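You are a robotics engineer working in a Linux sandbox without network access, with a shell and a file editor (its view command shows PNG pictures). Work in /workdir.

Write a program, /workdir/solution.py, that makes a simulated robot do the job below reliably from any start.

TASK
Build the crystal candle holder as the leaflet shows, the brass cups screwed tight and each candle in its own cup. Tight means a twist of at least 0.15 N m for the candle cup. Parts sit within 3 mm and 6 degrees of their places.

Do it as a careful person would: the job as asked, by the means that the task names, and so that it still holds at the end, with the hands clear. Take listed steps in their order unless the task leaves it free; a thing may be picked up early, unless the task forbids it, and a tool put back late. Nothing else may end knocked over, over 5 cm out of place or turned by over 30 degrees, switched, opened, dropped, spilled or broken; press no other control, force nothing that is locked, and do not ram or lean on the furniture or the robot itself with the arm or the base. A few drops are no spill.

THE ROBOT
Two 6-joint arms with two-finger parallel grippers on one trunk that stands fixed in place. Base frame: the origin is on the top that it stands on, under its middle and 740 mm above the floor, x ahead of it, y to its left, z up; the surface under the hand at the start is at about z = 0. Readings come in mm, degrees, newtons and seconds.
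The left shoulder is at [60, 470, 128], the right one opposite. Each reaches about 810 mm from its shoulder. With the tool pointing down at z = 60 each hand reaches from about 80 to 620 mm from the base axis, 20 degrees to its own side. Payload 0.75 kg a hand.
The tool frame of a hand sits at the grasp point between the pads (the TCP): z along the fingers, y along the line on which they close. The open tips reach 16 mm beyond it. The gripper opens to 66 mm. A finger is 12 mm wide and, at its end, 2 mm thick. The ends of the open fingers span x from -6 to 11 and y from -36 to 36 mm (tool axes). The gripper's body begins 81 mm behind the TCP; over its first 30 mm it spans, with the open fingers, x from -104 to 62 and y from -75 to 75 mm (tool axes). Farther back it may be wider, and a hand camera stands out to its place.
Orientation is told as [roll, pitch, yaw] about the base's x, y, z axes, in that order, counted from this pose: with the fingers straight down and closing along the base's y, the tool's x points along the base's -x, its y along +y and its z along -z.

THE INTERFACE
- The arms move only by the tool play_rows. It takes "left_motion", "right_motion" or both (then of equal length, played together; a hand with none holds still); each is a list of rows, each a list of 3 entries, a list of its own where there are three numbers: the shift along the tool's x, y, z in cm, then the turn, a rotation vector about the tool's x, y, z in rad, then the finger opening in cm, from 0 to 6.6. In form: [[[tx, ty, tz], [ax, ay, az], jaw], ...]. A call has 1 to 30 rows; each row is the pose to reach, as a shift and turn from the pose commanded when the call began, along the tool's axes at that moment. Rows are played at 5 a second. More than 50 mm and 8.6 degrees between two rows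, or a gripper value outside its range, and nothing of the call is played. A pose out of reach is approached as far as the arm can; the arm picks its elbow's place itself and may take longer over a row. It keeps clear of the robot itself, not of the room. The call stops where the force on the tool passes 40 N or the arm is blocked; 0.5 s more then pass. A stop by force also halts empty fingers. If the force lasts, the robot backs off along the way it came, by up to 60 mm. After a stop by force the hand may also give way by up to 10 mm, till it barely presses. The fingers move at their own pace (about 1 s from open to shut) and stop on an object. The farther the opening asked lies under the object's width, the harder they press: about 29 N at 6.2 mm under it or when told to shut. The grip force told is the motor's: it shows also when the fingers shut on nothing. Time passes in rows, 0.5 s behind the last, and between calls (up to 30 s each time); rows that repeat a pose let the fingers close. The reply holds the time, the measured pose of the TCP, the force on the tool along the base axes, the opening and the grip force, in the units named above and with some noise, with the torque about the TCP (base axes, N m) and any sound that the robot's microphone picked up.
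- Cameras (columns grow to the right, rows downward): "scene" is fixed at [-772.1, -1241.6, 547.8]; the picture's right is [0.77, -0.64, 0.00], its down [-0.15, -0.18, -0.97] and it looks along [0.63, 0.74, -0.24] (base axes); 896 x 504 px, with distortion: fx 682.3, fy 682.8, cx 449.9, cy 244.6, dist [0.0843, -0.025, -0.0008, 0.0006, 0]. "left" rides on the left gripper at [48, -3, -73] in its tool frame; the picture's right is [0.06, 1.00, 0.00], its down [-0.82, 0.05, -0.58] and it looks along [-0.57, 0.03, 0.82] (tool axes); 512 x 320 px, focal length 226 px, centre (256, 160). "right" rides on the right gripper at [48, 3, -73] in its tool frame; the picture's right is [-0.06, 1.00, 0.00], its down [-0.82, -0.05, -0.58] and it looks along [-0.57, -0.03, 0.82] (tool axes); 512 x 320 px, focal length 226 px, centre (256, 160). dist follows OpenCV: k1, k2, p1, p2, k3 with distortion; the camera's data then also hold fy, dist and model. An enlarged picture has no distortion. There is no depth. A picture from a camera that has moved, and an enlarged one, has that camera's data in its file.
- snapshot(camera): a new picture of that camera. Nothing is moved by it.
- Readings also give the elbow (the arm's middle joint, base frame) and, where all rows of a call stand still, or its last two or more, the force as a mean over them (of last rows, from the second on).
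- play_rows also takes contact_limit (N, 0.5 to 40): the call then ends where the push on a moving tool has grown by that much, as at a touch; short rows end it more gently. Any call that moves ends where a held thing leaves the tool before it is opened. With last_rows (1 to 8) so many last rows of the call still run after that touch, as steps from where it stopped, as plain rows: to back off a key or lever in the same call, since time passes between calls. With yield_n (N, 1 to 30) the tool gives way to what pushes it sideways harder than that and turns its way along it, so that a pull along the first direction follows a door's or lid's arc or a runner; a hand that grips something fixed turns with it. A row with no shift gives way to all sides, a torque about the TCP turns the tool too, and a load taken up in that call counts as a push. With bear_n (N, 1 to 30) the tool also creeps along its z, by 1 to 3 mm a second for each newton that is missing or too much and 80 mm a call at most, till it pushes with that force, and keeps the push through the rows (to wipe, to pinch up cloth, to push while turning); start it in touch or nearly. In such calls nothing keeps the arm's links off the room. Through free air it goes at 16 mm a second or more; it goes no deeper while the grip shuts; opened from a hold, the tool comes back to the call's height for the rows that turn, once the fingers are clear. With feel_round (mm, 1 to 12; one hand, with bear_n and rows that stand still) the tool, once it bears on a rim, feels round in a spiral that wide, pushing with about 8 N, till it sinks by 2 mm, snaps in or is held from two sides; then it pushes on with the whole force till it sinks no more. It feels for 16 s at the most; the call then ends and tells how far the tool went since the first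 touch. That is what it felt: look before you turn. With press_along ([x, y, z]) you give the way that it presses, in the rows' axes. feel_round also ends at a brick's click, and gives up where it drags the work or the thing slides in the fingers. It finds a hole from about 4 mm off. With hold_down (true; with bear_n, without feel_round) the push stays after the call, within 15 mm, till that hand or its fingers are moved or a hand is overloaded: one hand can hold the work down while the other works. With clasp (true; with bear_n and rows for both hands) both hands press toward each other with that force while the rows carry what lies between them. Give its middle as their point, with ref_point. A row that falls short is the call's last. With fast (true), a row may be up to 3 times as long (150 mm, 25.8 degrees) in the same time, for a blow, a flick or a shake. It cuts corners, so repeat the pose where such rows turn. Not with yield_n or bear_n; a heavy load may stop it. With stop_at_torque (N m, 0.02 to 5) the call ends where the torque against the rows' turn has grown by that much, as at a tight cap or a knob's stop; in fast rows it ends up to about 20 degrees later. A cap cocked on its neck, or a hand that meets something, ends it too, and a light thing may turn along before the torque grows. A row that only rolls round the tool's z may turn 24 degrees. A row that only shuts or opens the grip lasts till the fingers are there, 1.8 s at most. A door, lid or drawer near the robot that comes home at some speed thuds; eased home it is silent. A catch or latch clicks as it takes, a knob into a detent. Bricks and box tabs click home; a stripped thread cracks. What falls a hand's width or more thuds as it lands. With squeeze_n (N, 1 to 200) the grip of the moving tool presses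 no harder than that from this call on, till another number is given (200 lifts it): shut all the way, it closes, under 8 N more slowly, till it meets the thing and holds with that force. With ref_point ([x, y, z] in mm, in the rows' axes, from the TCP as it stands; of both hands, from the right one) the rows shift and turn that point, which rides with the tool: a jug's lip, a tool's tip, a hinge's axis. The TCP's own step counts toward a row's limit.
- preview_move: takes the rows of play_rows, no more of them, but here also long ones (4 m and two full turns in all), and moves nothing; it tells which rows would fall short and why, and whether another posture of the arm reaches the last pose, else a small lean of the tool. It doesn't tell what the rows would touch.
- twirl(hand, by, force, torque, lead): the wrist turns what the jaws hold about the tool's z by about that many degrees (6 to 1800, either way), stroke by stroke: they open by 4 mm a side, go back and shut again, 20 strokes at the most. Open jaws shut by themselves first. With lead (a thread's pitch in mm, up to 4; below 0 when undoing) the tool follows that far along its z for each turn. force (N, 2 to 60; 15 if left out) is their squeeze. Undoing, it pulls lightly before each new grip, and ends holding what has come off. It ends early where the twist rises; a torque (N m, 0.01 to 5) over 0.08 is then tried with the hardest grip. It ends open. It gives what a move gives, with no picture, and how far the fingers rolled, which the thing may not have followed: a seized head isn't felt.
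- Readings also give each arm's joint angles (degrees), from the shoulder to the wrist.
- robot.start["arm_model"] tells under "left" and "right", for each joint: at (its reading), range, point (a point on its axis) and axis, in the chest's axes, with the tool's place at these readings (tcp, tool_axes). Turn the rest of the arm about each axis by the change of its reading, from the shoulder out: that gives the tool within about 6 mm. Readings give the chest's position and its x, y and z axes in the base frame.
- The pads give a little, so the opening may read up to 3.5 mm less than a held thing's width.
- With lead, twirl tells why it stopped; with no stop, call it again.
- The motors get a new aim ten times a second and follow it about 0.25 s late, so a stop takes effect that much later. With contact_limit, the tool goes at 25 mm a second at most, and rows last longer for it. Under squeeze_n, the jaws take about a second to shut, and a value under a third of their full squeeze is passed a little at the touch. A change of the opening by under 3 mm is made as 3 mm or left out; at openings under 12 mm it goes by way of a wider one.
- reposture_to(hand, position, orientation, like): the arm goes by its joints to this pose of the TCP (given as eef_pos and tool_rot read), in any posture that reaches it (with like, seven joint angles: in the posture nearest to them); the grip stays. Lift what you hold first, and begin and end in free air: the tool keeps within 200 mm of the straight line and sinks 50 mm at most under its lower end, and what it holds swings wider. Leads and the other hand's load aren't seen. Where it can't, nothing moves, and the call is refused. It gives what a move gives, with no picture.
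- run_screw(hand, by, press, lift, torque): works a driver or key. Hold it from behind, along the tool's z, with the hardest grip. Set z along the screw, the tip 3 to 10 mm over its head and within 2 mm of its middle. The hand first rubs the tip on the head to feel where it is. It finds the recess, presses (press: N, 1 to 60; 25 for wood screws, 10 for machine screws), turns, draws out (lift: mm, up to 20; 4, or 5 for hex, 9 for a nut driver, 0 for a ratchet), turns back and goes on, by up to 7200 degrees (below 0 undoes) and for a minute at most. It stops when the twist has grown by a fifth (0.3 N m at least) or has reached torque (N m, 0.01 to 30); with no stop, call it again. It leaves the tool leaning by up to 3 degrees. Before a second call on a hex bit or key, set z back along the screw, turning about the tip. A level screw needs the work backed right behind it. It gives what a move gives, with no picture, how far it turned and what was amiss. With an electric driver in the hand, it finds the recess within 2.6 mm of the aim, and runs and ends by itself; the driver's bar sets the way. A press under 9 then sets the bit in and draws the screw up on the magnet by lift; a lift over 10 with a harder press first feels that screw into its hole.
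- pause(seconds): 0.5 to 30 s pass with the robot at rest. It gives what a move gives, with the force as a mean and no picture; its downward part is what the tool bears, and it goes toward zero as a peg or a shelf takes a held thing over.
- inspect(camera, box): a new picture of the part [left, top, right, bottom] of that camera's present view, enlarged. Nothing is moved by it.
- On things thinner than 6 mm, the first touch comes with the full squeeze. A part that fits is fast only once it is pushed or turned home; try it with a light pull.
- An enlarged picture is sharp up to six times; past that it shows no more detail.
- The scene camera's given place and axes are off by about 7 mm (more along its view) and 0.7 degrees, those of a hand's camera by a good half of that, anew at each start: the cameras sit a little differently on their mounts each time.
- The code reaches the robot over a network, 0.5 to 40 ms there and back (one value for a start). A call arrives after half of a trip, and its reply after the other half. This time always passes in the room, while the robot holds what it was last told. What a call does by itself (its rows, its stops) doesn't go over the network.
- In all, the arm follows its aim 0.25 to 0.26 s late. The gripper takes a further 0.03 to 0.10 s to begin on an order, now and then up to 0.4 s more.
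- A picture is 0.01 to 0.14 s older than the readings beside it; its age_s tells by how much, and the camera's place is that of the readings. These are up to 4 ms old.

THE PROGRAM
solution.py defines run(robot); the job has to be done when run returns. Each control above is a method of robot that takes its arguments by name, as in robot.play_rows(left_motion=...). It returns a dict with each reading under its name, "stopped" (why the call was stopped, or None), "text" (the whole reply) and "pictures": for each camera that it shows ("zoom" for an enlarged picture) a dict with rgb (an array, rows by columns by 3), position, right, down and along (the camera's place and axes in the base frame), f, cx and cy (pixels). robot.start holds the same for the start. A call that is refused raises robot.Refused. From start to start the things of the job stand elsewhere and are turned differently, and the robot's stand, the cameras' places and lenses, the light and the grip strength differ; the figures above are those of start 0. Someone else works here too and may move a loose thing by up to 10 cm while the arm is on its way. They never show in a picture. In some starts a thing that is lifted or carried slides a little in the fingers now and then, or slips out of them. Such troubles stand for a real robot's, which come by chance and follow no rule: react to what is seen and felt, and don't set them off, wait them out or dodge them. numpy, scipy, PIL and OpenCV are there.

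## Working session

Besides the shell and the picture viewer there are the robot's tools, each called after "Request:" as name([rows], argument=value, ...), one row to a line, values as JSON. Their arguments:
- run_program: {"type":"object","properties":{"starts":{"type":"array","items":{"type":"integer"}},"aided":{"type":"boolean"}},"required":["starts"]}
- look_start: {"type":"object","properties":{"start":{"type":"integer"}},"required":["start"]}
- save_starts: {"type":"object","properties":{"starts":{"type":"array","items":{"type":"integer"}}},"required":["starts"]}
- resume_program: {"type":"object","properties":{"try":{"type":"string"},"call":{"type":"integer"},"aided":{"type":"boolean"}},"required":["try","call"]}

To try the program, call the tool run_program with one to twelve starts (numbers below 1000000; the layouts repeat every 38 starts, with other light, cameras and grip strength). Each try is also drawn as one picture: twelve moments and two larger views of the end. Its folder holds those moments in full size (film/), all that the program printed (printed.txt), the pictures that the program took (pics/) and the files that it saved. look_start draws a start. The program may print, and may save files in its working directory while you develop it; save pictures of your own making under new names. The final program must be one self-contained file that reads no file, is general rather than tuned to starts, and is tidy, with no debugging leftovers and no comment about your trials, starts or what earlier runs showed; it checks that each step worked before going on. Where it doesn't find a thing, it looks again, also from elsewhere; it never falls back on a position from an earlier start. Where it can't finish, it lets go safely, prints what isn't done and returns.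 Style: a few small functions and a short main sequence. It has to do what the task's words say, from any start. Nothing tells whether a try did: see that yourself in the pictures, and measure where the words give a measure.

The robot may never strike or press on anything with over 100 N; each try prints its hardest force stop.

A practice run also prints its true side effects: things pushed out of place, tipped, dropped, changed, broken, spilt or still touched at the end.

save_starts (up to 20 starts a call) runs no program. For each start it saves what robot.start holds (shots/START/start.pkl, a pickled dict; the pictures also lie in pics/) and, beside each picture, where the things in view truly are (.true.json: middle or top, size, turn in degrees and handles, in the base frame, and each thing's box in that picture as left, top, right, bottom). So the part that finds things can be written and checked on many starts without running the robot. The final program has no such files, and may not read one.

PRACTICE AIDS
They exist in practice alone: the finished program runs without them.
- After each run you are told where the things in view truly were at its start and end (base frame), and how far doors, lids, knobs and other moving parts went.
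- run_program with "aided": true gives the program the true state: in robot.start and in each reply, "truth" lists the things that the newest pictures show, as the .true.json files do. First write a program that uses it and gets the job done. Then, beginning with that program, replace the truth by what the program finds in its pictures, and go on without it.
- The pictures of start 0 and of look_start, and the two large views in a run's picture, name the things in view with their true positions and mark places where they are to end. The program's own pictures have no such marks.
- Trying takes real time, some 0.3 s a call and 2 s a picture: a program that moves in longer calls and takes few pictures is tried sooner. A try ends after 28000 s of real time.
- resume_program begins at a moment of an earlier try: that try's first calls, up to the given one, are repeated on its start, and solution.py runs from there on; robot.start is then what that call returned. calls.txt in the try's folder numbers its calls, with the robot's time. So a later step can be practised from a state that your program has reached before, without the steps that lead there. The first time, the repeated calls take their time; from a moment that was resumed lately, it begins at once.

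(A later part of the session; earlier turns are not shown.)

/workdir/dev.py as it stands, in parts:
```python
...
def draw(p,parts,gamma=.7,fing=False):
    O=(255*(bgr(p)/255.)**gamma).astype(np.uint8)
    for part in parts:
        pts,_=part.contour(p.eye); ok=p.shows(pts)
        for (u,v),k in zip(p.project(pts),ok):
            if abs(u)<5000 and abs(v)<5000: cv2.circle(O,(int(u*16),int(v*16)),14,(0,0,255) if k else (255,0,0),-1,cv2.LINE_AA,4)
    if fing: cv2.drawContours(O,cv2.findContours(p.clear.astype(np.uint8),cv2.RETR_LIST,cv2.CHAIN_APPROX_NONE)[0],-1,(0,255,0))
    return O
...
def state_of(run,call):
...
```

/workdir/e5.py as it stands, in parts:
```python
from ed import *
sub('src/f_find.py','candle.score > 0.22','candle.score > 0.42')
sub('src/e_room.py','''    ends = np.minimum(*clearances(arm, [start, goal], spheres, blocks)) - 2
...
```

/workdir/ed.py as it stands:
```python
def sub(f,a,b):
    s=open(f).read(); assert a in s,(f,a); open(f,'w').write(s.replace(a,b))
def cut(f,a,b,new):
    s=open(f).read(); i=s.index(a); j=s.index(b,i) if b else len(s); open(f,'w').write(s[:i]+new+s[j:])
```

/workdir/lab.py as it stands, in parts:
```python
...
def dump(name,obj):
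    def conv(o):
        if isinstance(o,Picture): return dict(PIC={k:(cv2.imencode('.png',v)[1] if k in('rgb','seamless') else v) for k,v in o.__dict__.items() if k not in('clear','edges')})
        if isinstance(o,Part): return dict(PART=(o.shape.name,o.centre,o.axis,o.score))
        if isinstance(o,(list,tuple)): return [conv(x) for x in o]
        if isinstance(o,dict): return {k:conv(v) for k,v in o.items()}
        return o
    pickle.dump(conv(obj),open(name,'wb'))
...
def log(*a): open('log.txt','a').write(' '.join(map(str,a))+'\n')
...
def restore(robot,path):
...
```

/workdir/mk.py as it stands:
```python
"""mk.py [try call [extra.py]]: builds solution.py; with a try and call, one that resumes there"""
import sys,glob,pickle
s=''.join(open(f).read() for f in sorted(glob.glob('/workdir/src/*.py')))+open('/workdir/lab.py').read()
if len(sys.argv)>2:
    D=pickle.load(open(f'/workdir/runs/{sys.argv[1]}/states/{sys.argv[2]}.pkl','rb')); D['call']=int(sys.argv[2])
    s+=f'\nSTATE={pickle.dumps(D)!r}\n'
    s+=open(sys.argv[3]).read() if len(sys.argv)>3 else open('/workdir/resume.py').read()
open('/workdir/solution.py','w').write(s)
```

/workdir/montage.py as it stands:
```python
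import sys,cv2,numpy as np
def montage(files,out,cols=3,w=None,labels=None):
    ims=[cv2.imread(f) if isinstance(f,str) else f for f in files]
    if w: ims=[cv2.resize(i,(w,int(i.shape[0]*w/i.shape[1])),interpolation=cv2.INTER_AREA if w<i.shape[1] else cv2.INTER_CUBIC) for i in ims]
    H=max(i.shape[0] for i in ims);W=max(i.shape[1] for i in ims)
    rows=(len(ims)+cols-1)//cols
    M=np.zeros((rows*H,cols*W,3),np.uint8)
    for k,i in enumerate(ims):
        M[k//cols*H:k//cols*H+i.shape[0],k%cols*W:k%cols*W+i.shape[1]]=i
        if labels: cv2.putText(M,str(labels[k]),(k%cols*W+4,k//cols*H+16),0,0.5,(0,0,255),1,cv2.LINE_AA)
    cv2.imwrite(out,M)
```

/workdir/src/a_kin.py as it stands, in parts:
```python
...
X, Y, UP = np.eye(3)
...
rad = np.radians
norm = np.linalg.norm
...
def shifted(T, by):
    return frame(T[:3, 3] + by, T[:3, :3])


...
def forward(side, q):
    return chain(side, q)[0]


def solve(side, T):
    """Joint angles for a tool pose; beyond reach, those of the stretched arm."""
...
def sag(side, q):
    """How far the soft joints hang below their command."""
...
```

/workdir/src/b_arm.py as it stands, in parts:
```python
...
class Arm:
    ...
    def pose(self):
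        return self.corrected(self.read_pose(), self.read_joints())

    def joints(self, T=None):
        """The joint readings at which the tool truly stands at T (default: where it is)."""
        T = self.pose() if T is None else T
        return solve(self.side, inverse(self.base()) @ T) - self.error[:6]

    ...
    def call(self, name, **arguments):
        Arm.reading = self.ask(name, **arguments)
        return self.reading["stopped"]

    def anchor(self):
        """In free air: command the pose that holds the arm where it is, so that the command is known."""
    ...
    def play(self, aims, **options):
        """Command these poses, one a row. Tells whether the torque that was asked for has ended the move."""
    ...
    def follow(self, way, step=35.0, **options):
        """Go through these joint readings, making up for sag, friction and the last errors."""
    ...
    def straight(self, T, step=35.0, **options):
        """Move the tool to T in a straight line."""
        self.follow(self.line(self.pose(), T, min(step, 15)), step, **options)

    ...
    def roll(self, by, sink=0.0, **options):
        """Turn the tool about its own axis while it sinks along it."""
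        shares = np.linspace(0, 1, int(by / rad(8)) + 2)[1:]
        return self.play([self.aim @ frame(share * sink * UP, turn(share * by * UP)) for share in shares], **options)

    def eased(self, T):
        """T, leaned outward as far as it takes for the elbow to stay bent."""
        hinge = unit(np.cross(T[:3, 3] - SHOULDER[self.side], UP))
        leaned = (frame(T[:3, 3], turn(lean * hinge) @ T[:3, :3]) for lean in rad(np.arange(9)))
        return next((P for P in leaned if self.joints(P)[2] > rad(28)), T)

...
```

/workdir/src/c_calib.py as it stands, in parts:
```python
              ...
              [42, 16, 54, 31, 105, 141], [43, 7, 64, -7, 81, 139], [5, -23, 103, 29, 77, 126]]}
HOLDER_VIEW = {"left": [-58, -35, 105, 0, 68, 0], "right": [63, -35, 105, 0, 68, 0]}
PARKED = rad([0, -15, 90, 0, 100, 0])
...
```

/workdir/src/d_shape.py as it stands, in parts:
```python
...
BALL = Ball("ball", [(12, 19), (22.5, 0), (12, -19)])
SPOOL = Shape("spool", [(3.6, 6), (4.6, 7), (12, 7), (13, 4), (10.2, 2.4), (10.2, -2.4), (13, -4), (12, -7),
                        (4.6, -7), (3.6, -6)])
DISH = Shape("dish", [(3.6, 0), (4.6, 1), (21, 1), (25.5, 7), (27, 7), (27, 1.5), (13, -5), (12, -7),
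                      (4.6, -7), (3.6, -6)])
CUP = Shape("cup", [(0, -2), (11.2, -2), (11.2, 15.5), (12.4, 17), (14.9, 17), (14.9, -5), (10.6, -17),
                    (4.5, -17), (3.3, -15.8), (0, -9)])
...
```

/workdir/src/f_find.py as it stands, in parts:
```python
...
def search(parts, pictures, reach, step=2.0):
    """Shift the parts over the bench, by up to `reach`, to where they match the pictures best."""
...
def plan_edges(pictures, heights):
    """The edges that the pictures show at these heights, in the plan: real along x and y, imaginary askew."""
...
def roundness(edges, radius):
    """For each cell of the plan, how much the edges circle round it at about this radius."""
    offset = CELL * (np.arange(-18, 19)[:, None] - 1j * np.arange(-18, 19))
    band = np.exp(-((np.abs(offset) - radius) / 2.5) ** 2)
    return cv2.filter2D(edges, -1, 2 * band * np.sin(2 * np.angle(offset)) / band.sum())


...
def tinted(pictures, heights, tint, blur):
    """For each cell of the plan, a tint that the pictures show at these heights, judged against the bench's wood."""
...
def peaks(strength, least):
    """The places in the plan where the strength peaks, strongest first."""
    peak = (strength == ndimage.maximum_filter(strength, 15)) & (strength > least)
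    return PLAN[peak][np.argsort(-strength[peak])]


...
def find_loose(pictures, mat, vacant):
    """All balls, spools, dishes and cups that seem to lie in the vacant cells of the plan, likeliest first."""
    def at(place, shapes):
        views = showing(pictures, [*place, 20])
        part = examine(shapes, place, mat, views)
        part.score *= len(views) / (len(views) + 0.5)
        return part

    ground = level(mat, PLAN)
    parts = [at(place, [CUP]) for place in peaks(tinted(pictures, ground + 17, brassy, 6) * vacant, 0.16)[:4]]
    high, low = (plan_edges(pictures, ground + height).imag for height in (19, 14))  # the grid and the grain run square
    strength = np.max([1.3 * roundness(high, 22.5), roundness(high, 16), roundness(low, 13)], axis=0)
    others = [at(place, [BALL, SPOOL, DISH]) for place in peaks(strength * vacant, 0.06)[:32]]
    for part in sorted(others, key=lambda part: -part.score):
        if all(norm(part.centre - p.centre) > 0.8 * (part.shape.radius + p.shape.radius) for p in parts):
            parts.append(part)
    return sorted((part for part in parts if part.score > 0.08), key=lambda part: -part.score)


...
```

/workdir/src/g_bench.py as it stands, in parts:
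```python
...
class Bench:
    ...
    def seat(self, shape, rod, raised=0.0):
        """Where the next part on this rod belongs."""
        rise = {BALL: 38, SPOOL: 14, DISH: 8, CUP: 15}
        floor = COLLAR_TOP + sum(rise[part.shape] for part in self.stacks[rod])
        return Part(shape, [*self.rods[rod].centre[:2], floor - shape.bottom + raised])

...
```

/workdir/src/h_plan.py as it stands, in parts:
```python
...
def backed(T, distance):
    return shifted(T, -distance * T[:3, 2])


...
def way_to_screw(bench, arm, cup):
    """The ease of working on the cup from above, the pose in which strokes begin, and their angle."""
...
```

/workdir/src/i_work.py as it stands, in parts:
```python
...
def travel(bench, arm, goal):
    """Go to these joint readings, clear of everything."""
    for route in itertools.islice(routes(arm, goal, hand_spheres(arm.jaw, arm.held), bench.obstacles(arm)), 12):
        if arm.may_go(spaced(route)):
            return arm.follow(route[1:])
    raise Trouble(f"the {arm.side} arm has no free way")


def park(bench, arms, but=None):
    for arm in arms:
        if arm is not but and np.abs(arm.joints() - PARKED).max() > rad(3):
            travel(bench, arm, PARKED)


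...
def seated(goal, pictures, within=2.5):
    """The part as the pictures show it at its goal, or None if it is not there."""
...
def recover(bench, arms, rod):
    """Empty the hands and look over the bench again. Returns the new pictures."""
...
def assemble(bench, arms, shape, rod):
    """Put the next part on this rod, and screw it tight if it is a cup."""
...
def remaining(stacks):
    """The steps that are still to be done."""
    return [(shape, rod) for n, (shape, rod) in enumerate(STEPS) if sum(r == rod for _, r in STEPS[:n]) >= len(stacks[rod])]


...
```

```bash
cd /workdir && grep -v '^    ' runs/031_start14/log.txt | grep "stock cup\|plan.*cup\|!!" | cut -c1-130; python mk.py 031_start80 1313 /dev/stdin <<'E'
def run(robot):
    bench,arms=restore(robot,STATE)
    for step in remaining(bench.stacks):
        assemble(bench,arms,*step)
    P=recover(bench,arms,None); dump('final.pkl',dict(pics=P,bench=bench.__dict__))
    for s in bench.stacks.values():
        for p in s[-2:]: seated(p,[P[9],P[-1]])
E
```

```text
  stock cup [ 560.5 -262.5   17. ] ax [0. 0. 1.] s 0.48
  stock cup [ 560.5 -262.5   17. ] ax [0. 0. 1.] s 0.48
  stock cup [104.9  -3.5  16.9] ax [0. 0. 1.] s 0.47
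  plan 0.97 right cup [104.9  -3.5  16.9] ax [0. 0. 1.] s 0.47 slant 25 -> [392.6 -26.9 109. ]
  plan 0.71 right cup [ 560.5 -262.5   17. ] ax [0. 0. 1.] s 0.48 slant 0 -> [160.   0.  17.]
  plan 0.99 left cup [159.8   1.2  17. ] ax [0.01 0.01 1.  ] s 0.54 slant 15 -> [392.8 173.1 161. ]
  plan 0.93 right cup [ 560.5 -262.5   17. ] ax [0. 0. 1.] s 0.48 slant 45 -> [392.7  73.1 213. ]
  !! locate: a cup is not where it was seen
  !! take: a cup is not where it was seen
  stock cup [ 394.2 -270.8   14.6] ax [ 0.03 -1.    0.  ] s 0.36
  plan 0.82 right cup [ 394.2 -270.8   14.6] ax [ 0.03 -1.    0.  ] s 0.36 slant 45 -> [392.1  72.9 213. ]
```

```bash
cd /workdir && python - <<'E'
from ed import *
cut('src/f_find.py','    parts = [at(place, [CUP])','    return sorted((part for part in parts','''    cups = [at(place, [CUP]) for place in peaks(tinted(pictures, ground + 17, brassy, 6) * vacant, 0.16)[:6]]
    high, low = (plan_edges(pictures, ground + height).imag for height in (19, 14))  # the grid and the grain run square
    strength = np.max([1.3 * roundness(high, 22.5), roundness(high, 16), roundness(low, 13)], axis=0)
    others = [at(place, [BALL, SPOOL, DISH]) for place in peaks(strength * vacant, 0.06)[:32]]
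    parts = []
    for part in sorted(cups + others, key=lambda part: -part.score * (2 if part.shape is CUP else 1)):
        if all(norm(part.centre - p.centre) > 0.8 * (part.shape.radius + p.shape.radius) for p in parts):
            parts.append(part)
''')
E
python mk.py 031_start80 1313 /dev/stdin <<'E'
def run(robot):
    bench,arms=restore(robot,STATE)
    for step in remaining(bench.stacks):
        assemble(bench,arms,*step)
    P=recover(bench,arms,None); dump('final.pkl',dict(pics=P,bench=bench.__dict__))
    for s in bench.stacks.values():
        for p in s[-2:]: seated(p,[P[9],P[-1]])
E
cat ft.py 2>/dev/null | head -30; ls *.py | tr '\n' ' '; ls runs/*/survey.pkl | wc -l
```

```text
body.py body2.py dev.py e1.py e2.py e3.py e4.py e5.py ed.py exp.py ih.py kin.py lab.py mk.py montage.py off1.py off2.py off3.py one.py plan_views.py resume.py solution.py st.py t.py t1.py t2.py t3.py t4.py t5.py t6.py t7.py t8.py vh.py x.py 33
```

Request:
resume_program(try="031_start80", call=1313)

```text
start 80: the program ran to its end; ended at 1568 s after 221 calls; force stops 1, the hardest at 41 N; side effects: none; picture: runs/032_start80/film.png
truly, at the start (base frame, mm): crystal ball middle [361.0, 472.0, 19.0], turned -149.0 degrees; spool spacer middle [291.0, 161.0, 16.0], turned -164.0 degrees; crystal ball middle [183.0, 177.0, 19.0], turned -48.0 degrees; drip dish middle [159.0, -124.0, 7.0], turned 92.0 degrees; green candle middle [270.0, -7.0, 59.0], turned -90.0 degrees; crystal ball middle [360.0, 355.0, 28.0], turned -90.0 degrees; spool spacer middle [176.0, 426.0, 7.0], turned -178.0 degrees; crystal ball middle [339.0, 297.0, 28.0], turned 2.0 degrees; spool spacer middle [534.0, 426.0, 7.0], turned 89.0 degrees; crystal ball middle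 [440.0, 297.0, 28.0], turned -99.0 degrees; drip dish middle [365.0, -130.0, 16.0], turned -90.0 degrees; cream candle middle [270.0, -52.0, 59.0], turned -90.0 degrees; crystal ball middle [86.0, 206.0, 19.0], turned 53.0 degrees; drip dish middle [450.0, -130.0, 16.0], turned -90.0 degrees; pink candle middle [270.0, 38.0, 59.0], turned -90.0 degrees; candle cup middle [301.0, -208.0, 26.0], turned -90.0 degrees
truly, at the end (base frame, mm): crystal ball middle [398.0, 175.0, 114.0], turned -162.0 degrees; spool spacer middle [398.0, 75.0, 88.0], turned -60.0 degrees; crystal ball middle [399.0, -25.0, 62.0], turned -49.0 degrees; drip dish middle [398.0, 75.0, 178.0], turned -163.0 degrees; green candle middle [399.0, 175.0, 201.0], turned 15.0 degrees; crystal ball middle [398.0, 175.0, 62.0], turned -120.0 degrees; spool spacer middle [212.0, 292.0, 11.0], turned -122.0 degrees; crystal ball middle [399.0, 75.0, 62.0], turned -57.0 degrees; spool spacer middle [398.0, 175.0, 88.0], turned -41.0 degrees; crystal ball middle [398.0, 75.0, 114.0], turned -26.0 degrees; drip dish middle [398.0, 175.0, 140.0], turned 123.0 degrees; cream candle middle [399.0, 75.0, 253.0], turned -105.0 degrees; crystal ball middle [399.0, 76.0, 152.0], turned 34.0 degrees; drip dish middle [399.0, -24.0, 88.0], turned 30.0 degrees; pink candle middle [399.0, -25.0, 149.0], turned -90.0 degrees; candle cup middle [399.0, -25.0, 106.0], turned -65.0 degrees
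```

```bash
cd /workdir; grep -v '^    ' runs/032_start80/log.txt | sed 's/ ax \[0\. 0\. 1\.\]//; s/  */ /g' | cut -c1-140; grep -c "stopped" runs/032_start80/log.txt; grep -n -i "force\|stop" runs/032_start80/calls.txt | head -5 | cut -c1-200; python - <<'E'
from dev import *
B,pics=state_of('runs/032_start80/final.pkl',0)
print(len(pics))
cv2.imwrite('v/m.png',np.vstack([cv2.resize(draw(p,[s[-1] for s in B.stacks.values()]),None,fx=.6,fy=.6,interpolation=cv2.INTER_AREA) for p in (pics[9],pics[-1])]))
E
```

```text
STEP candle tall call 1313 real 1113
 plan 0.97 left candle [268.8 -53.5 59.4] s 0.49 slant 25 -> [398.2 73.3 252.5]
 locate candle [266.8 -52.2 59.5] s 0.61 moved [-1.99 1.35 0.13]
 locate candle [266.7 -52.2 59.2] s 0.57 moved [-0.06 -0.02 -0.3 ]
 in hand candle [ 6.9 0. 27.6] ax [-0.42 0. -0.91] s 0.49 moved [-1.96 0.03 3.75] [ 0.25 -0.15 -0.12] world candle [400.8 73.4 289.9] ax [-0
 seat candle [398.7 73.3 252.3] ax [-0.02 0. 1. ] s 0.46 off [ 0.46 0.05 -0.15]
RECOVER
 holder [array([397.23, 173.69, 149.64]), array([397.7 , 73.69, 201.64]), array([398.18, -26.31, 97.64])]
 seat cup [397.7 173.6 157.6] ax [-0.01 0. 1. ] s 0.32 off [ 0.5 -0.04 0.13]
 seat candle [398.2 173. 200.1] ax [-0. 0. 1.] s 0.57 off [ 1.01 -0.67 -0.41]
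 seat cup [398.3 73.1 209.4] ax [-0.01 0.01 1. ] s 0.27 off [ 0.64 -0.58 -0.08]
 seat candle [397.4 72.7 252.9] ax [0.01 0.01 1. ] s 0.68 off [-0.3 -0.97 0.44]
 seat cup [398.2 -26.5 105.9] ax [-0.01 0. 1. ] s 0.35 off [-0.02 -0.22 0.36]
 seat candle [398.6 -26.9 149. ] ax [-0.01 0. 1. ] s 0.54 off [ 0.44 -0.61 0.47]
0
20
```

View /workdir/v/m.png

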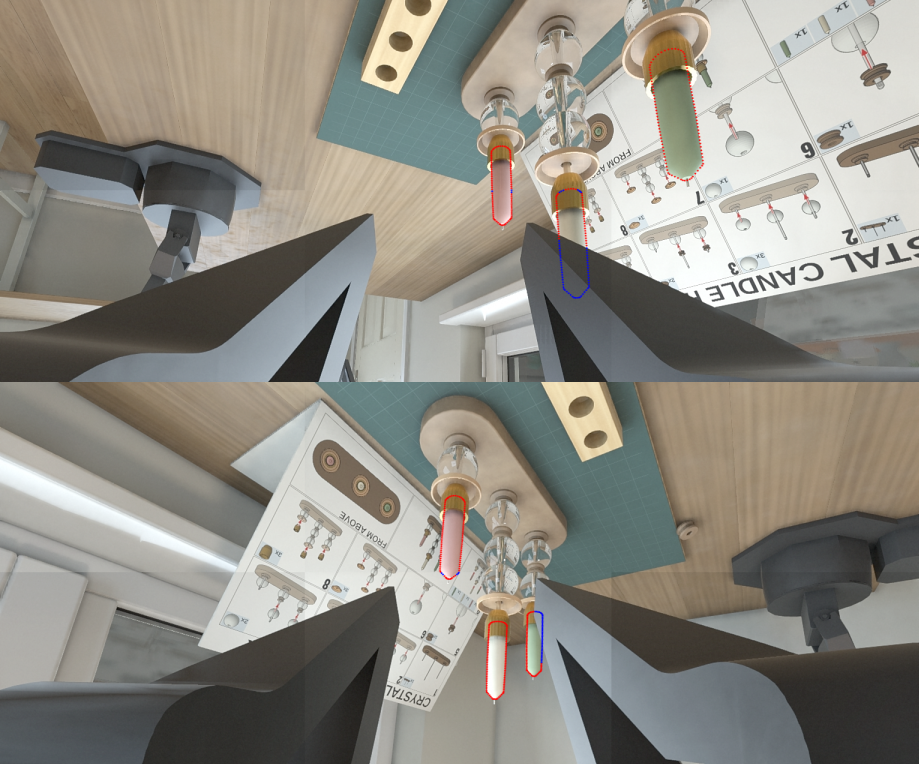

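```bash
cd /workdir && sed -i 's/105, 0, 68, 0\]/105, 0, 60, 0]/g' src/c_calib.py && grep -n HOLDER_VIEW src/c_calib.py && python mk.py && python -c "import ast;ast.parse(open('solution.py').read())"
```

```text
11:HOLDER_VIEW = {"left": [-58, -35, 105, 0, 60, 0], "right": [63, -35, 105, 0, 60, 0]}
```

Request:
run_program(starts=[114,115,119,120,121,123,124,126,129,130,131,132])

```text
start 114: the simulator could not run this start; take another

start 115: the simulator could not run this start; take another

start 119: the program ran to its end; ended at 2225 s after 1937 calls; force stops 0; side effects: none; picture: runs/033_start119/film.png
truly, at the start (base frame, mm): crystal ball middle [463.0, 264.0, 28.0], turned 111.0 degrees; spool spacer middle [124.0, 17.0, 7.0], turned -34.0 degrees; crystal ball middle [108.0, 122.0, 19.0], turned -103.0 degrees; drip dish middle [79.0, -81.0, 7.0], turned -133.0 degrees; green candle middle [270.0, -7.0, 59.0], turned -90.0 degrees; crystal ball middle [90.0, 314.0, 19.0], turned -172.0 degrees; spool spacer middle [287.0, 120.0, 16.0], turned 78.0 degrees; crystal ball middle [262.0, 461.0, 19.0], turned -160.0 degrees; spool spacer middle [395.0, 280.0, 16.0], turned 145.0 degrees; crystal ball middle [379.0, 344.0, 28.0], turned -36.0 degrees; drip dish middle [327.0, -147.0, 16.0], turned -173.0 degrees; cream candle middle [270.0, -52.0, 59.0], turned -90.0 degrees; crystal ball middle [408.0, 463.0, 19.0], turned 26.0 degrees; drip dish middle [450.0, -130.0, 16.0], turned -90.0 degrees; pink candle middle [270.0, 38.0, 59.0], turned -90.0 degrees; candle cup middle [608.0, -166.0, 17.0], turned -43.0 degrees
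truly, at the end (base frame, mm): crystal ball middle [400.0, 76.0, 114.0], turned 171.0 degrees; crystal ball middle [400.0, -24.0, 62.0], turned 138.0 degrees; drip dish middle [400.0, 76.0, 192.0], turned 79.0 degrees; green candle middle [270.0, -7.0, 59.0], turned -90.0 degrees; crystal ball middle [400.0, 76.0, 166.0], turned 127.0 degrees; spool spacer middle [400.0, 175.0, 88.0], turned 3.0 degrees; crystal ball middle [400.0, 175.0, 114.0], turned 124.0 degrees; spool spacer middle [399.0, 75.0, 88.0], turned -108.0 degrees; crystal ball middle [400.0, 75.0, 62.0], turned -81.0 degrees; drip dish middle [401.0, -24.0, 88.0], turned 98.0 degrees; cream candle middle [270.0, -52.0, 59.0], turned -90.0 degrees; crystal ball middle [400.0, 176.0, 62.0], turned -168.0 degrees; drip dish middle [400.0, 176.0, 140.0], turned -12.0 degrees; pink candle middle [270.0, 38.0, 59.0], turned -90.0 degrees; candle cup middle [509.0, -71.0, 15.0], turned -12.0 degrees; candle cup middle [400.0, 175.0, 158.0], turned 44.0 degrees
the fingers have missed the cup
no cup is within reach
no cup is within reach
no cup is within reach
no cup is within reach
no cup is within reach
the cup could not be put on the tall rod
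Not done: cup on the tall rod, candle on the short rod, candle on the medium rod, candle on the tall rod

start 120: the simulator could not run this start; take another

start 121: the program did not end by itself; ended at 88 s after 156 calls; force stops 0; side effects: none; picture: runs/033_start121/film.png
truly, at the start (base frame, mm): crystal ball middle [580.0, 244.0, 19.0], turned 74.0 degrees; spool spacer middle [361.0, -238.0, 16.0], turned 174.0 degrees; crystal ball middle [397.0, 245.0, 28.0], turned 117.0 degrees; drip dish middle [79.0, -133.0, 7.0], turned -80.0 degrees; green candle middle [220.0, -57.0, 59.0], turned -90.0 degrees; crystal ball middle [107.0, 71.0, 19.0], turned 63.0 degrees; spool spacer middle [319.0, 201.0, 16.0], turned 107.0 degrees; crystal ball middle [298.0, 408.0, 19.0], turned -150.0 degrees; spool spacer middle [87.0, 220.0, 7.0], turned 49.0 degrees; crystal ball middle [216.0, 400.0, 19.0], turned -14.0 degrees; drip dish middle [315.0, -180.0, 16.0], turned -90.0 degrees; cream candle middle [220.0, -102.0, 59.0], turned -90.0 degrees; crystal ball middle [540.0, 325.0, 19.0], turned -103.0 degrees; drip dish middle [400.0, -180.0, 16.0], turned -90.0 degrees; pink candle middle [220.0, -12.0, 59.0], turned -90.0 degrees; candle cup middle [255.0, -184.0, 26.0], turned -91.0 degrees
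truly, at the end (base frame, mm): crystal ball middle [580.0, 244.0, 19.0], turned 74.0 degrees; spool spacer middle [361.0, -238.0, 16.0], turned 174.0 degrees; crystal ball middle [397.0, 245.0, 28.0], turned 117.0 degrees; drip dish middle [79.0, -133.0, 7.0], turned -80.0 degrees; green candle middle [220.0, -57.0, 59.0], turned -90.0 degrees; crystal ball middle [107.0, 71.0, 19.0], turned 63.0 degrees; spool spacer middle [319.0, 201.0, 16.0], turned 107.0 degrees; crystal ball middle [298.0, 408.0, 19.0], turned -150.0 degrees; spool spacer middle [87.0, 220.0, 7.0], turned 49.0 degrees; crystal ball middle [216.0, 400.0, 19.0], turned -14.0 degrees; drip dish middle [315.0, -180.0, 16.0], turned -90.0 degrees; cream candle middle [220.0, -102.0, 59.0], turned -90.0 degrees; crystal ball middle [540.0, 325.0, 19.0], turned -103.0 degrees; drip dish middle [400.0, -180.0, 16.0], turned -90.0 degrees; pink candle middle [220.0, -12.0, 59.0], turned -90.0 degrees; candle cup middle [255.0, -184.0, 26.0], turned -91.0 degrees

start 123: the simulator could not run this start; take another

start 124: the program ran to its end; ended at 1594 s after 1252 calls; force stops 0; side effects: none; picture: runs/033_start124/film.png
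truly, at the start (base frame, mm): crystal ball middle [252.0, 445.0, 19.0], turned 19.0 degrees; spool spacer middle [272.0, 39.0, 16.0], turned 169.0 degrees; crystal ball middle [515.0, 296.0, 19.0], turned 23.0 degrees; drip dish middle [51.0, -103.0, 7.0], turned -17.0 degrees; green candle middle [220.0, -57.0, 59.0], turned -90.0 degrees; crystal ball middle [203.0, 75.0, 28.0], turned 143.0 degrees; spool spacer middle [247.0, 176.0, 16.0], turned 169.0 degrees; crystal ball middle [114.0, 100.0, 19.0], turned 124.0 degrees; spool spacer middle [73.0, 216.0, 7.0], turned 95.0 degrees; crystal ball middle [333.0, 429.0, 19.0], turned -120.0 degrees; drip dish middle [302.0, -216.0, 16.0], turned 78.0 degrees; cream candle middle [220.0, -102.0, 59.0], turned -90.0 degrees; crystal ball middle [344.0, 215.0, 28.0], turned -110.0 degrees; drip dish middle [492.0, -299.0, 7.0], turned 136.0 degrees; pink candle middle [220.0, -12.0, 59.0], turned -90.0 degrees; candle cup middle [52.0, -223.0, 17.0], turned 173.0 degrees
truly, at the end (base frame, mm): crystal ball middle [349.0, 26.0, 166.0], turned -40.0 degrees; spool spacer middle [349.0, 26.0, 140.0], turned 33.0 degrees; crystal ball middle [349.0, 127.0, 62.0], turned 68.0 degrees; drip dish middle [349.0, 25.0, 192.0], turned -77.0 degrees; green candle middle [349.0, 126.0, 201.0], turned 15.0 degrees; crystal ball middle [350.0, 26.0, 114.0], turned -112.0 degrees; spool spacer middle [349.0, 27.0, 88.0], turned -101.0 degrees; crystal ball middle [350.0, -74.0, 62.0], turned -27.0 degrees; crystal ball middle [349.0, 126.0, 114.0], turned -135.0 degrees; drip dish middle [349.0, 125.0, 140.0], turned -28.0 degrees; cream candle middle [349.0, 26.0, 253.0], turned 15.0 degrees; crystal ball middle [350.0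, 26.0, 62.0], turned -50.0 degrees; drip dish middle [350.0, -73.0, 88.0], turned -29.0 degrees; pink candle middle [349.0, -74.0, 149.0], turned 165.0 degrees; candle cup middle [349.0, 26.0, 210.0], turned -102.0 degrees; candle cup middle [349.0, 126.0, 158.0], turned -115.0 degrees
the cup sits badly in the hand
the left arm has no free way
the left arm has no free way

start 126: the program did not end by itself; ended at 84 s after 156 calls; force stops 0; side effects: none; picture: runs/033_start126/film.png
truly, at the start (base frame, mm): crystal ball middle [80.0, 291.0, 28.0], turned 115.0 degrees; spool spacer middle [185.0, 406.0, 7.0], turned -160.0 degrees; crystal ball middle [-19.0, 266.0, 19.0], turned 98.0 degrees; drip dish middle [-30.0, -163.0, 7.0], turned -104.0 degrees; green candle middle [120.0, -57.0, 59.0], turned -90.0 degrees; crystal ball middle [303.0, 368.0, 19.0], turned -110.0 degrees; spool spacer middle [192.0, 261.0, 16.0], turned -161.0 degrees; crystal ball middle [124.0, 201.0, 28.0], turned -67.0 degrees; spool spacer middle [449.0, 329.0, 7.0], turned 117.0 degrees; crystal ball middle [3.0, 115.0, 19.0], turned 111.0 degrees; drip dish middle [123.0, 107.0, 16.0], turned -107.0 degrees; cream candle middle [120.0, -102.0, 59.0], turned -90.0 degrees; crystal ball middle [290.0, 230.0, 28.0], turned -90.0 degrees; drip dish middle [235.0, -190.0, 16.0], turned 72.0 degrees; pink candle middle [120.0, -12.0, 59.0], turned -90.0 degrees; candle cup middle [186.0, -323.0, 15.0], turned -2.0 degrees
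truly, at the end (base frame, mm): crystal ball middle [80.0, 291.0, 28.0], turned 115.0 degrees; spool spacer middle [185.0, 406.0, 7.0], turned -160.0 degrees; crystal ball middle [-19.0, 266.0, 19.0], turned 98.0 degrees; drip dish middle [-30.0, -163.0, 7.0], turned -104.0 degrees; green candle middle [120.0, -57.0, 59.0], turned -90.0 degrees; crystal ball middle [303.0, 368.0, 19.0], turned -110.0 degrees; spool spacer middle [192.0, 261.0, 16.0], turned -161.0 degrees; crystal ball middle [124.0, 201.0, 28.0], turned -67.0 degrees; spool spacer middle [449.0, 329.0, 7.0], turned 117.0 degrees; crystal ball middle [3.0, 115.0, 19.0], turned 111.0 degrees; drip dish middle [123.0, 107.0, 16.0], turned -107.0 degrees; cream candle middle [120.0, -102.0, 59.0], turned -90.0 degrees; crystal ball middle [290.0, 230.0, 28.0], turned -90.0 degrees; drip dish middle [235.0, -190.0, 16.0], turned 72.0 degrees; pink candle middle [120.0, -12.0, 59.0], turned -90.0 degrees; candle cup middle [186.0, -323.0, 15.0], turned -2.0 degrees

start 129: the simulator could not run this start; take another

start 130: the program did not end by itself; ended at 85 s after 156 calls; force stops 0; side effects: none; picture: runs/033_start130/film.png
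truly, at the start (base frame, mm): crystal ball middle [220.0, 423.0, 19.0], turned -33.0 degrees; spool spacer middle [368.0, 228.0, 16.0], turned 162.0 degrees; crystal ball middle [211.0, 189.0, 28.0], turned -57.0 degrees; drip dish middle [271.0, -263.0, 16.0], turned -35.0 degrees; green candle middle [220.0, -57.0, 59.0], turned -90.0 degrees; crystal ball middle [151.0, 333.0, 19.0], turned -58.0 degrees; spool spacer middle [297.0, -162.0, 16.0], turned 57.0 degrees; crystal ball middle [101.0, 218.0, 19.0], turned 75.0 degrees; spool spacer middle [297.0, 299.0, 16.0], turned 165.0 degrees; crystal ball middle [342.0, 394.0, 19.0], turned 113.0 degrees; drip dish middle [486.0, -312.0, 7.0], turned -60.0 degrees; cream candle middle [220.0, -102.0, 59.0], turned -90.0 degrees; crystal ball middle [244.0, 310.0, 28.0], turned -88.0 degrees; drip dish middle [400.0, -180.0, 16.0], turned -90.0 degrees; pink candle middle [220.0, -12.0, 59.0], turned -90.0 degrees; candle cup middle [370.0, -257.0, 26.0], turned 89.0 degrees
truly, at the end (base frame, mm): crystal ball middle [220.0, 423.0, 19.0], turned -33.0 degrees; spool spacer middle [368.0, 228.0, 16.0], turned 162.0 degrees; crystal ball middle [211.0, 189.0, 28.0], turned -57.0 degrees; drip dish middle [271.0, -263.0, 16.0], turned -35.0 degrees; green candle middle [220.0, -57.0, 59.0], turned -90.0 degrees; crystal ball middle [151.0, 333.0, 19.0], turned -58.0 degrees; spool spacer middle [297.0, -162.0, 16.0], turned 57.0 degrees; crystal ball middle [101.0, 218.0, 19.0], turned 75.0 degrees; spool spacer middle [297.0, 299.0, 16.0], turned 165.0 degrees; crystal ball middle [342.0, 394.0, 19.0], turned 113.0 degrees; drip dish middle [486.0, -312.0, 7.0], turned -60.0 degrees; cream candle middle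 [220.0, -102.0, 59.0], turned -90.0 degrees; crystal ball middle [244.0, 310.0, 28.0], turned -88.0 degrees; drip dish middle [400.0, -180.0, 16.0], turned -90.0 degrees; pink candle middle [220.0, -12.0, 59.0], turned -90.0 degrees; candle cup middle [370.0, -257.0, 26.0], turned 89.0 degrees

start 131: the simulator could not run this start; take another

start 132: the simulator could not run this start; take another
```

```bash
cd /workdir; free -m; cat /sys/fs/cgroup/memory.max /sys/fs/cgroup/memory.peak /sys/fs/cgroup/memory.events 2>/dev/null; df -h /workdir /tmp | cat; du -sh runs; ls -d runs/033*; for r in 121 126 130; do echo "== $r"; cat runs/033_start$r/printed.txt | tail -5; tail -2 runs/033_start$r/log.txt | cut -c1-200; tail -2 runs/033_start$r/calls.txt | cut -c1-150; ls -la --time-style=full-iso runs/033_start$r | cut -c24-120; done; dmesg 2>/dev/null | tail -5
```

```text
               total        used        free      shared  buff/cache   available
Mem:            3984         389        3184          13         653        3595
Swap:              0           0           0
Filesystem      Size  Used Avail Use% Mounted on
/dev/vda        252G  7.6G   74G  10% /
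/dev/vda        252G  7.6G   74G  10% /
6.1G	runs
runs/033_start114
runs/033_start115
runs/033_start119
runs/033_start120
runs/033_start121
runs/033_start123
runs/033_start124
runs/033_start126
runs/033_start129
runs/033_start130
runs/033_start131
runs/033_start132
== 121
calibrate 1.0
errors [[0.00549, -0.00578, -0.00297, -0.02079, 0.01322, 0.07222, 4.45662, 0.89465, 0.57275, -0.17303, -5.60891, -0.87978, -0.00118, -0.00391, 0.00077, 0.00076, 0.00778], [-0.01177, 0.00427, -0.00895,
155 83.7 s inspect
156 87.6 s play_rows

nt     4096 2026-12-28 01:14:00.617612516 +0000 .
nt     4096 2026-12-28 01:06:15.733595525 +0000 ..
nt     2869 1970-01-01 00:00:00.000000000 +0000 calls.txt
nt     4096 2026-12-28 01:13:59.409612472 +0000 film
nt  1541407 1970-01-01 00:00:00.000000000 +0000 film.png
nt     8742 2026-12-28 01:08:29.733600422 +0000 log.txt
nt    12288 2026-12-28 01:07:09.658828497 +0000 pics
nt        0 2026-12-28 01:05:50.388834692 +0000 printed.txt
nt    83153 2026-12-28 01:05:50.065855951 +0000 solution.py
nt 22429881 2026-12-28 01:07:52.753599071 +0000 survey.pkl
== 126
calibrate 0.999
errors [[0.00556, -0.01223, -0.0002, -0.01988, -0.01975, -0.02542, 1.31147, 0.96729, 0.14416, 0.62481, 0.53597, -2.20368, -0.00822, 0.00384, -0.00029, 0.00108, 0.01128], [-0.00453, -0.00135, -0.00235,
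155 79.9 s inspect
156 84.0 s play_rows

nt     4096 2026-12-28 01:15:14.337615210 +0000 .
nt     4096 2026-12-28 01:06:15.733595525 +0000 ..
nt     2869 1970-01-01 00:00:00.000000000 +0000 calls.txt
nt     4096 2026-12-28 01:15:13.117615166 +0000 film
nt  1471426 1970-01-01 00:00:00.000000000 +0000 film.png
nt     8732 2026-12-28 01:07:55.149599158 +0000 log.txt
nt    12288 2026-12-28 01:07:04.835598165 +0000 pics
nt        0 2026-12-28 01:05:49.496566385 +0000 printed.txt
nt    83153 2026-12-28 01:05:49.172533994 +0000 solution.py
nt 22773690 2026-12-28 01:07:23.337597996 +0000 survey.pkl
== 130
calibrate 0.996
errors [[0.0011, -0.00402, 0.00171, -0.00402, 0.02249, 0.01628, 7.08756, 1.32297, 0.88766, -3.81752, -4.98757, 1.16686, 0.00563, -0.00578, 0.00073, 0.00053, 0.00476], [-0.00953, -0.00011, -0.00608, 0.
155 80.7 s inspect
156 84.8 s play_rows

nt     4096 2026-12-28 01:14:04.565612660 +0000 .
nt     4096 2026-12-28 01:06:15.733595525 +0000 ..
nt     2869 1970-01-01 00:00:00.000000000 +0000 calls.txt
nt     4096 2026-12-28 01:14:04.013612640 +0000 film
nt  1472433 1970-01-01 00:00:00.000000000 +0000 film.png
nt     8711 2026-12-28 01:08:28.133600364 +0000 log.txt
nt    12288 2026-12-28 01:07:10.916925432 +0000 pics
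nt        0 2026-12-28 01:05:50.380425072 +0000 printed.txt
nt    83153 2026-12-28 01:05:50.062277581 +0000 solution.py
nt 25785284 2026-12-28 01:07:53.449599096 +0000 survey.pkl
```

```bash
cd /workdir && n=$(grep -n "screw: the fingers have missed" runs/033_start119/log.txt | cut -d: -f1); sed -n "$((n-62)),$((n+8))p" runs/033_start119/log.txt | grep -v "^          err" | sed 's/  */ /g; s/play_rows //; s/\[ /[/g; s/\. / /g' | cut -c1-250
```

```text
 #750 t1088 r r1 p[395.8 67.6 229.5] q[46 36 47 39 64 -48.] F[5.2 5.5 2.5] M[-0.1 0.05 0.02] w28.9 
 #751 t1089 r r1 p[395.6 67.4 229.3] q[46 36 47 39 64 -48.] F[6.3 5.7 1.5] M[0.01 0.08 0.02] w28.9 
 #752 t1090 r r1 p[394.9 66.3 230.1] q[46 35 48 39 64 -48.] F[5.2 5 -0.1] M[0.04 0.02 0.04] w28.9 
 #753 t1091 r r1 p[394.8 66.3 230.8] q[46 35 47 39 64 -48.] F[-2.3 -3.1 -4 ] M[0.07 0 -0.04] w28.9 
 #754 t1092 r r1 p[393.7 66.9 231.3] q[47 35 47 39 64 -48.] F[-2.1 -2.3 -2.4] M[0.04 -0.02 0.04] w28.9 
 #755 t1093 r r1 p[393.1 66.8 234 ] q[47 35 47 39 65 -48.] F[-3.1 -4.5 -3.2] M[0.03 -0.04 -0.01] w28.9 
 #756 t1094 r r1 p[395.3 66.6 235.3] q[46 35 47 39 65 -48.] F[-0.8 -1.1 -0.8] M[-0.1 0.04 0.06] w28.9 
 #757 t1095 r r2 p[395.3 67 233.1] q[46 35 47 39 64 -48.] F[-1.1 -1.3 0 ] M[0.01 -0.06 -0.07] w28.9 
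 #758 t1096 r r1 p[394.8 66.7 232.8] q[46 35 47 39 64 -48.] F[-3.7 -4.2 -3.1] M[0 -0.07 0 ] w28.9 
 #759 t1097 r r2 p[395.4 67.6 229.2] q[46 35 48 39 64 -48.] F[1.5 1.2 2.5] M[-0.1 0.09 0 ] w28.9 
 #760 t1098 r r2 p[395.2 67.6 229.1] q[46 35 48 39 64 -48.] F[5.4 3.9 1.9] M[-0.03 0.03 0.03] w28.9 
 #761 t1099 r r3 p[394.6 67.1 225.1] q[46 35 49 40 63 -49.] F[3.9 3 -0.6] M[-0.04 -0.01 -0.01] w28.6 
 #762 t1100 r r1 p[394.6 67.1 225.1] q[46 35 49 40 63 -49.] F[3.8 3.8 2.2] M[-0.1 0.03 0.05] w28.6 
 #763 t1101 r r1 p[394.6 67.2 223.8] q[46 35 49 40 63 -49.] F[3.9 4.6 1.8] M[-0.08 0.03 0 ] w43.7 
 #764 t1103 r r5 p[393.6 37.4 251.3] q[44 30 53 40 66 -50.] F[4.9 4.8 1.9] M[0.02 -0.04 -0.09] w43.7 
 seat cup [394.8 71.5 213.3] ax [-0 -0 1.] s 0.53 off [-0.18 -0.15 0.25]
 screw [('left', np.float64(0.94), np.float64(230.0), array([-50., 39., 31., 1., 108., -115.])), ('right', 0.0, np.float64(0.0), False)]
 #767 t1108 r r17 p[343.1 -480.2 316.5] q[-0 -15 90 0 100 -1.] F[2.9 1.1 1.5] M[0.06 -0.04 0.08] w43.7 
 #769 t1111 l r14 p[392.2 70.4 264.6] q[-51 37 26 1 109 -115.] F[-4.8 4.6 -2.7] M[-0.06 -0.04 -0.06] w43.4 
 seat cup [394.7 71.7 212.2] ax [-0 0 1.] s 0.44 off [-0.26 0.01 2.71]
 #771 t1113 l r2 p[396 72.5 252.1] q[-50 36 32 2 106 -115.] F[4.2 -4.9 2.8] M[-0.02 0.02 0.01] w43.4 
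 #772 t1114 l r1 p[395.4 73.3 229.3] q[-50 38 31 2 108 -115.] F[-2.7 4.4 -2.2] M[-0.02 0.05 -0.04] w43.4 
 #773 t1114 l r1 p[395.3 72.7 228 ] q[-50 39 31 1 108 -115.] F[-2.6 1.7 -1 ] M[0.08 0 0.04] w43.4 
 #774 t1115 l r1 p[394.8 71.4 226.7] q[-50 39 31 1 108 -115.] F[1.3 -1.3 0.4] M[-0.01 -0.03 0.05] w43.4 
 #775 t1117 l {'squeeze_n': 16} r1 p[394.3 70.3 223.3] q[-51 38 32 1 107 -115.] F[-3.8 4.2 -0.5] M[-0.19 -0.22 -0.08] w28.9 
 #776 t1123 l {'stop_at_torque': 0.12} r29 p[393.4 72 228.4] q[-51 38 33 1 107 114.] F[-3.1 3.3 -2.4] M[-0.05 -0.07 0.05] w28.9 
 #777 t1124 l r1 p[394 70.8 224.7] q[-51 38 33 1 106 115.] F[1.7 -1.4 -0.5] M[-0.01 0.02 0.01] w43.7 
 #778 t1131 l r29 p[393.7 72.2 230.3] q[-51 39 31 1 108 -115.] F[-5.6 6.1 -4 ] M[-0.05 -0.02 0 ] w43.7 
 #779 t1132 l r1 p[395.7 69.9 219.4] q[-51 39 32 1 107 -115.] F[5.4 -6.5 2.7] M[0.04 0.08 -0.02] w43.7 
 #780 t1134 l r3 p[394.5 71.7 232 ] q[-50 38 30 2 108 -115.] F[1.9 -2.6 0 ] M[-0.02 -0.04 -0.03] w43.7 
 #781 t1135 l r2 p[395.6 71.4 221.6] q[-50 39 32 1 107 -115.] F[4.4 -5.8 1.5] M[-0.01 0.02 0.03] w43.7 
 #782 t1136 l r2 p[393.7 73.7 232.6] q[-50 38 30 1 108 -115.] F[-3.9 6.6 -4.1] M[-0.07 -0.03 0.04] w43.7 
 #783 t1137 l r2 p[395.6 70.9 226.5] q[-50 39 31 1 107 -115.] F[3.7 -3.4 2.8] M[0.06 0.03 0.06] w43.7 
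 #784 t1138 l r1 p[394.5 71.6 228.9] q[-50 38 31 1 108 -115.] F[5.1 -6.1 3 ] M[0.05 0.03 0 ] w43.7 
 #785 t1140 l {'squeeze_n': 16} r1 p[393.3 72 232.9] q[-51 38 31 1 108 -115.] F[3.5 -4.4 2.9] M[0.01 0.09 0.04] w0.0 
 !! screw: the fingers have missed the cup
RECOVER
 #786 t1144 l pause {'seconds': 0.5} r0 p[393 72 232.9] q[-51 38 31 1 108 -115.] F[2.8 -3.6 2.7] M[0 0.05 0.01] w0.0 
 #787 t1145 l reposture_to r0 p[393 72.1 232.9] q[-51 38 31 2 108 -115.] F[-2.3 2.5 -2.6] M[-0.07 0 0.02] w0.0 
 #788 t1146 l r1 p[393 72.2 233.1] q[-51 38 31 2 108 -115.] F[-1.3 1.7 -1.5] M[-0.07 0.01 0 ] w43.4 
 #789 t1148 l r6 p[393.1 72.5 277.2] q[-51 33 31 2 105 -115.] F[-0.2 0.4 -1.2] M[-0.05 -0.04 0 ] w43.4 
 #790 t1150 r pause {'seconds': 0.5} r0 p[341.1 -481.2 316.6] q[-0 -15 90 0 100 -0.] F[0.2 -0.1 0 ] M[0.01 -0.01 0.02] w43.7 
 #791 t1150 r reposture_to r0 p[341.1 -481.1 316.6] q[-0 -15 90 0 100 -0.] F[-1 0.1 -1.5] M[-0.01 -0.03 0.02] w43.7 
```

```bash
cd /workdir && ls runs/033_start119/states | sort -n | tr '\n' ' '; python - <<'E'
import re,glob,numpy as np
# pose change during the jaw-closing row and the first roll when screwing
for f in sorted(glob.glob('/workdir/runs/03[13]*/log.txt')):
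    L=[l for l in open(f) if l.startswith('    #')]
    P=lambda l:np.array(re.search(r' p\[(.*?)\]',l)[1].split(),float); Q=lambda l:np.array(re.search(r' q\[(.*?)\]',l)[1].split(),float)
    out=[]
    for i,l in enumerate(L):
        if "'squeeze_n': 16" in l and 'stop_at' in L[i+1]:
            out.append(f"{l.split()[2]}{Q(l)[2]:.0f}:{(P(l)-P(L[i-1]))[2]:.1f}/{(P(L[i+1])-P(l))[2]:.1f}")
    if out: print(f.split('/')[-2][4:],' '.join(out))
E
```

```text
156.pkl 191.pkl 215.pkl 258.pkl 293.pkl 322.pkl 346.pkl 378.pkl 409.pkl 434.pkl 459.pkl 507.pkl 551.pkl 659.pkl 725.pkl start117 r85:-2.4/-0.3 r85:0.5/-0.4 r85:0.2/-0.3 r84:1.0/-0.5 r85:0.2/-0.3 r85:0.1/-0.3 r85:-0.2/-0.3 r85:0.5/-0.4 r85:-0.1/-0.4 r85:0.1/-0.1 l92:-1.2/-0.7 l92:0.0/-0.5 l92:0.3/-0.3 l92:-0.1/-0.6 l92:0.1/-0.5 l54:0.0/-0.3 l53:-0.4/-0.6 l54:0.2/0.0 l53:0.1/-0.5 l54:0.1/-0.2
start14 r38:2.3/-0.1 r38:-1.0/-0.2 r38:-1.5/-0.3 r36:1.5/-0.7 r38:1.1/-0.2 r38:-0.5/-0.8 r38:-2.4/-0.4 r38:0.7/-0.2 r38:-0.1/-0.4 r37:-1.9/-0.3 r38:-0.1/-1.4 l78:0.0/-0.8 l78:0.3/-0.5 l77:0.0/-0.2 l78:-0.5/-0.3 l78:0.1/-0.5 l31:-0.3/-0.5 l31:0.1/-0.5 l33:-4.5/-0.1 l32:2.2/-0.4 l32:-1.0/1.2
start24 r53:-1.2/-0.4 r53:-0.1/-0.4 r53:0.1/-0.2 r53:0.9/-0.3 r53:-0.3/-0.3 r53:-0.2/-0.3 r53:-3.4/-0.4 r53:0.2/-0.2 r53:0.0/-0.3 r53:-0.2/-0.4 r52:1.8/-0.3 l85:-0.5/-0.8 l85:0.1/-0.5 l85:0.1/-0.8 l85:0.3/-0.7 l85:-0.3/-0.2 l48:0.7/1.5 l48:-1.6/-0.6 l48:-1.0/-0.5 l47:0.1/-0.8 l48:0.2/0.3 l48:-0.1/-0.3
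start69 r66:-0.1/-0.3 r66:0.1/-0.3 r66:0.1/-0.5 r66:0.0/-0.3 r66:-0.4/-0.3 r66:-0.5/-0.3 r66:0.0/-0.2 r66:0.4/-0.3 r66:0.9/-0.1 r66:-0.1/-0.4 r66:0.1/0.0 l95:-1.5/-0.9 l95:1.3/-0.2 l95:0.0/-1.0 l95:0.1/-0.2 l95:0.1/-0.5 l62:0.2/-0.2 l62:-0.2/-0.7 l62:0.1/-0.3 l62:0.1/-0.6 l62:0.2/-0.5
start8 r71:-0.7/-0.2 r71:-0.1/-0.4 r71:0.2/-0.3 r72:0.0/-0.4 r71:0.0/-0.5 r72:-0.2/-0.3 r72:0.0/-0.3 r72:0.2/-0.2 r72:0.2/-0.3 r72:0.1/-0.1 r71:-0.3/0.1 l76:-1.1/-0.8 l76:1.1/-0.7 l76:-0.1/-0.3 l76:0.5/-0.8 l76:0.0/-0.5 l25:-0.4/-1.2 l25:0.1/0.8 l26:1.3/2.0 l27:3.7/2.3 l26:-2.4/0.2
start80 r37:1.1/-1.8 r37:0.1/-0.2 r37:-1.3/-0.2 r36:-0.2/-0.8 r37:1.1/-0.2 r37:-2.8/-0.3 r36:1.1/0.1 r36:-0.1/-0.4 r37:0.7/-0.1 r36:0.6/-0.1 r37:0.5/0.1 l76:0.1/-0.4 l75:0.2/-0.3 l75:-0.3/-0.3 l76:0.0/-0.6 l76:0.0/-0.5 l26:-3.2/-0.5 l28:2.1/-0.2 l29:0.1/-0.2 l26:-1.7/-0.9 l26:1.0/-0.4
start119 r38:0.6/3.5 r38:-0.2/-0.3 r38:3.0/-0.2 r38:-1.4/-0.4 r38:1.8/-0.3 r38:-1.2/-0.2 r37:-1.5/-0.3 r38:0.4/-0.5 r37:-0.5/-0.5 r37:-0.4/-0.1 r38:-0.1/-0.1 l78:-2.0/-0.6 l77:0.1/-0.5 l77:0.1/-0.4 l77:0.1/-0.5 l77:0.6/-0.2 l32:-3.4/5.1
start124 r73:-1.5/-0.4 r73:0.7/-0.4 r73:-0.2/-0.3 r73:0.2/-0.3 r73:-1.3/-0.2 r73:0.2/0.0 r73:0.0/-0.3 r73:-0.2/-0.3 r73:0.0/-0.3 r73:0.1/-0.4 l74:-0.1/-0.6 l74:0.2/-0.5 l74:-0.1/-0.5 l74:-0.1/-0.6 l74:0.1/-0.5 l27:-0.7/-1.4 l27:0.0/0.9 l26:0.2/0.2 l27:1.4/-1.0 l27:1.1/0.8
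```

```bash
cd /workdir && python mk.py 033_start119 725 /dev/stdin <<'E'
def run(robot):
    bench,arms=restore(robot,STATE)
    for a in arms: a.anchor()
    cup=bench.seat(CUP,'tall'); arm=arms[0]
    comfort,T,stroke=way_to_screw(bench,arm,cup)
    park(bench,arms,but=arm); arm.jaw=44
    travel(bench,arm,arm.joints(arm.eased(backed(T,32))))
    def watch(tag,n=5):
        z=[]
        for i in range(n):
            q=np.degrees(arm.joints()-solve('left',arm.aim)-sag('left',arm.joints()))
            z.append(f"{arm.reading['time_s']%100:.1f}s {(arm.pose()-T)[2,3]:.1f} ({q[1]:.2f},{q[2]:.2f})")
            if i<n-1: arm.call('pause',seconds=.5)
        print(tag,' | '.join(z))
    watch('arrive')
    arm.straight(T,4); watch('straight')
    for dz in (3,-3,8,-8,1.5,-1.5):
        arm.straight(shifted(T,dz*UP),4); watch(f'to {dz}')
    for d in (.5,-.5,-.5,.5,1,-1):
        q=solve('left',arm.aim); q[1]+=rad(d); arm.play([forward('left',q)]); watch(f'raw {d}')
    arm.roll(rad(230),sink=1); watch('roll')
    arm.follow([arm.joints(T)]); watch('back')
E
```

```text
(no output)
```

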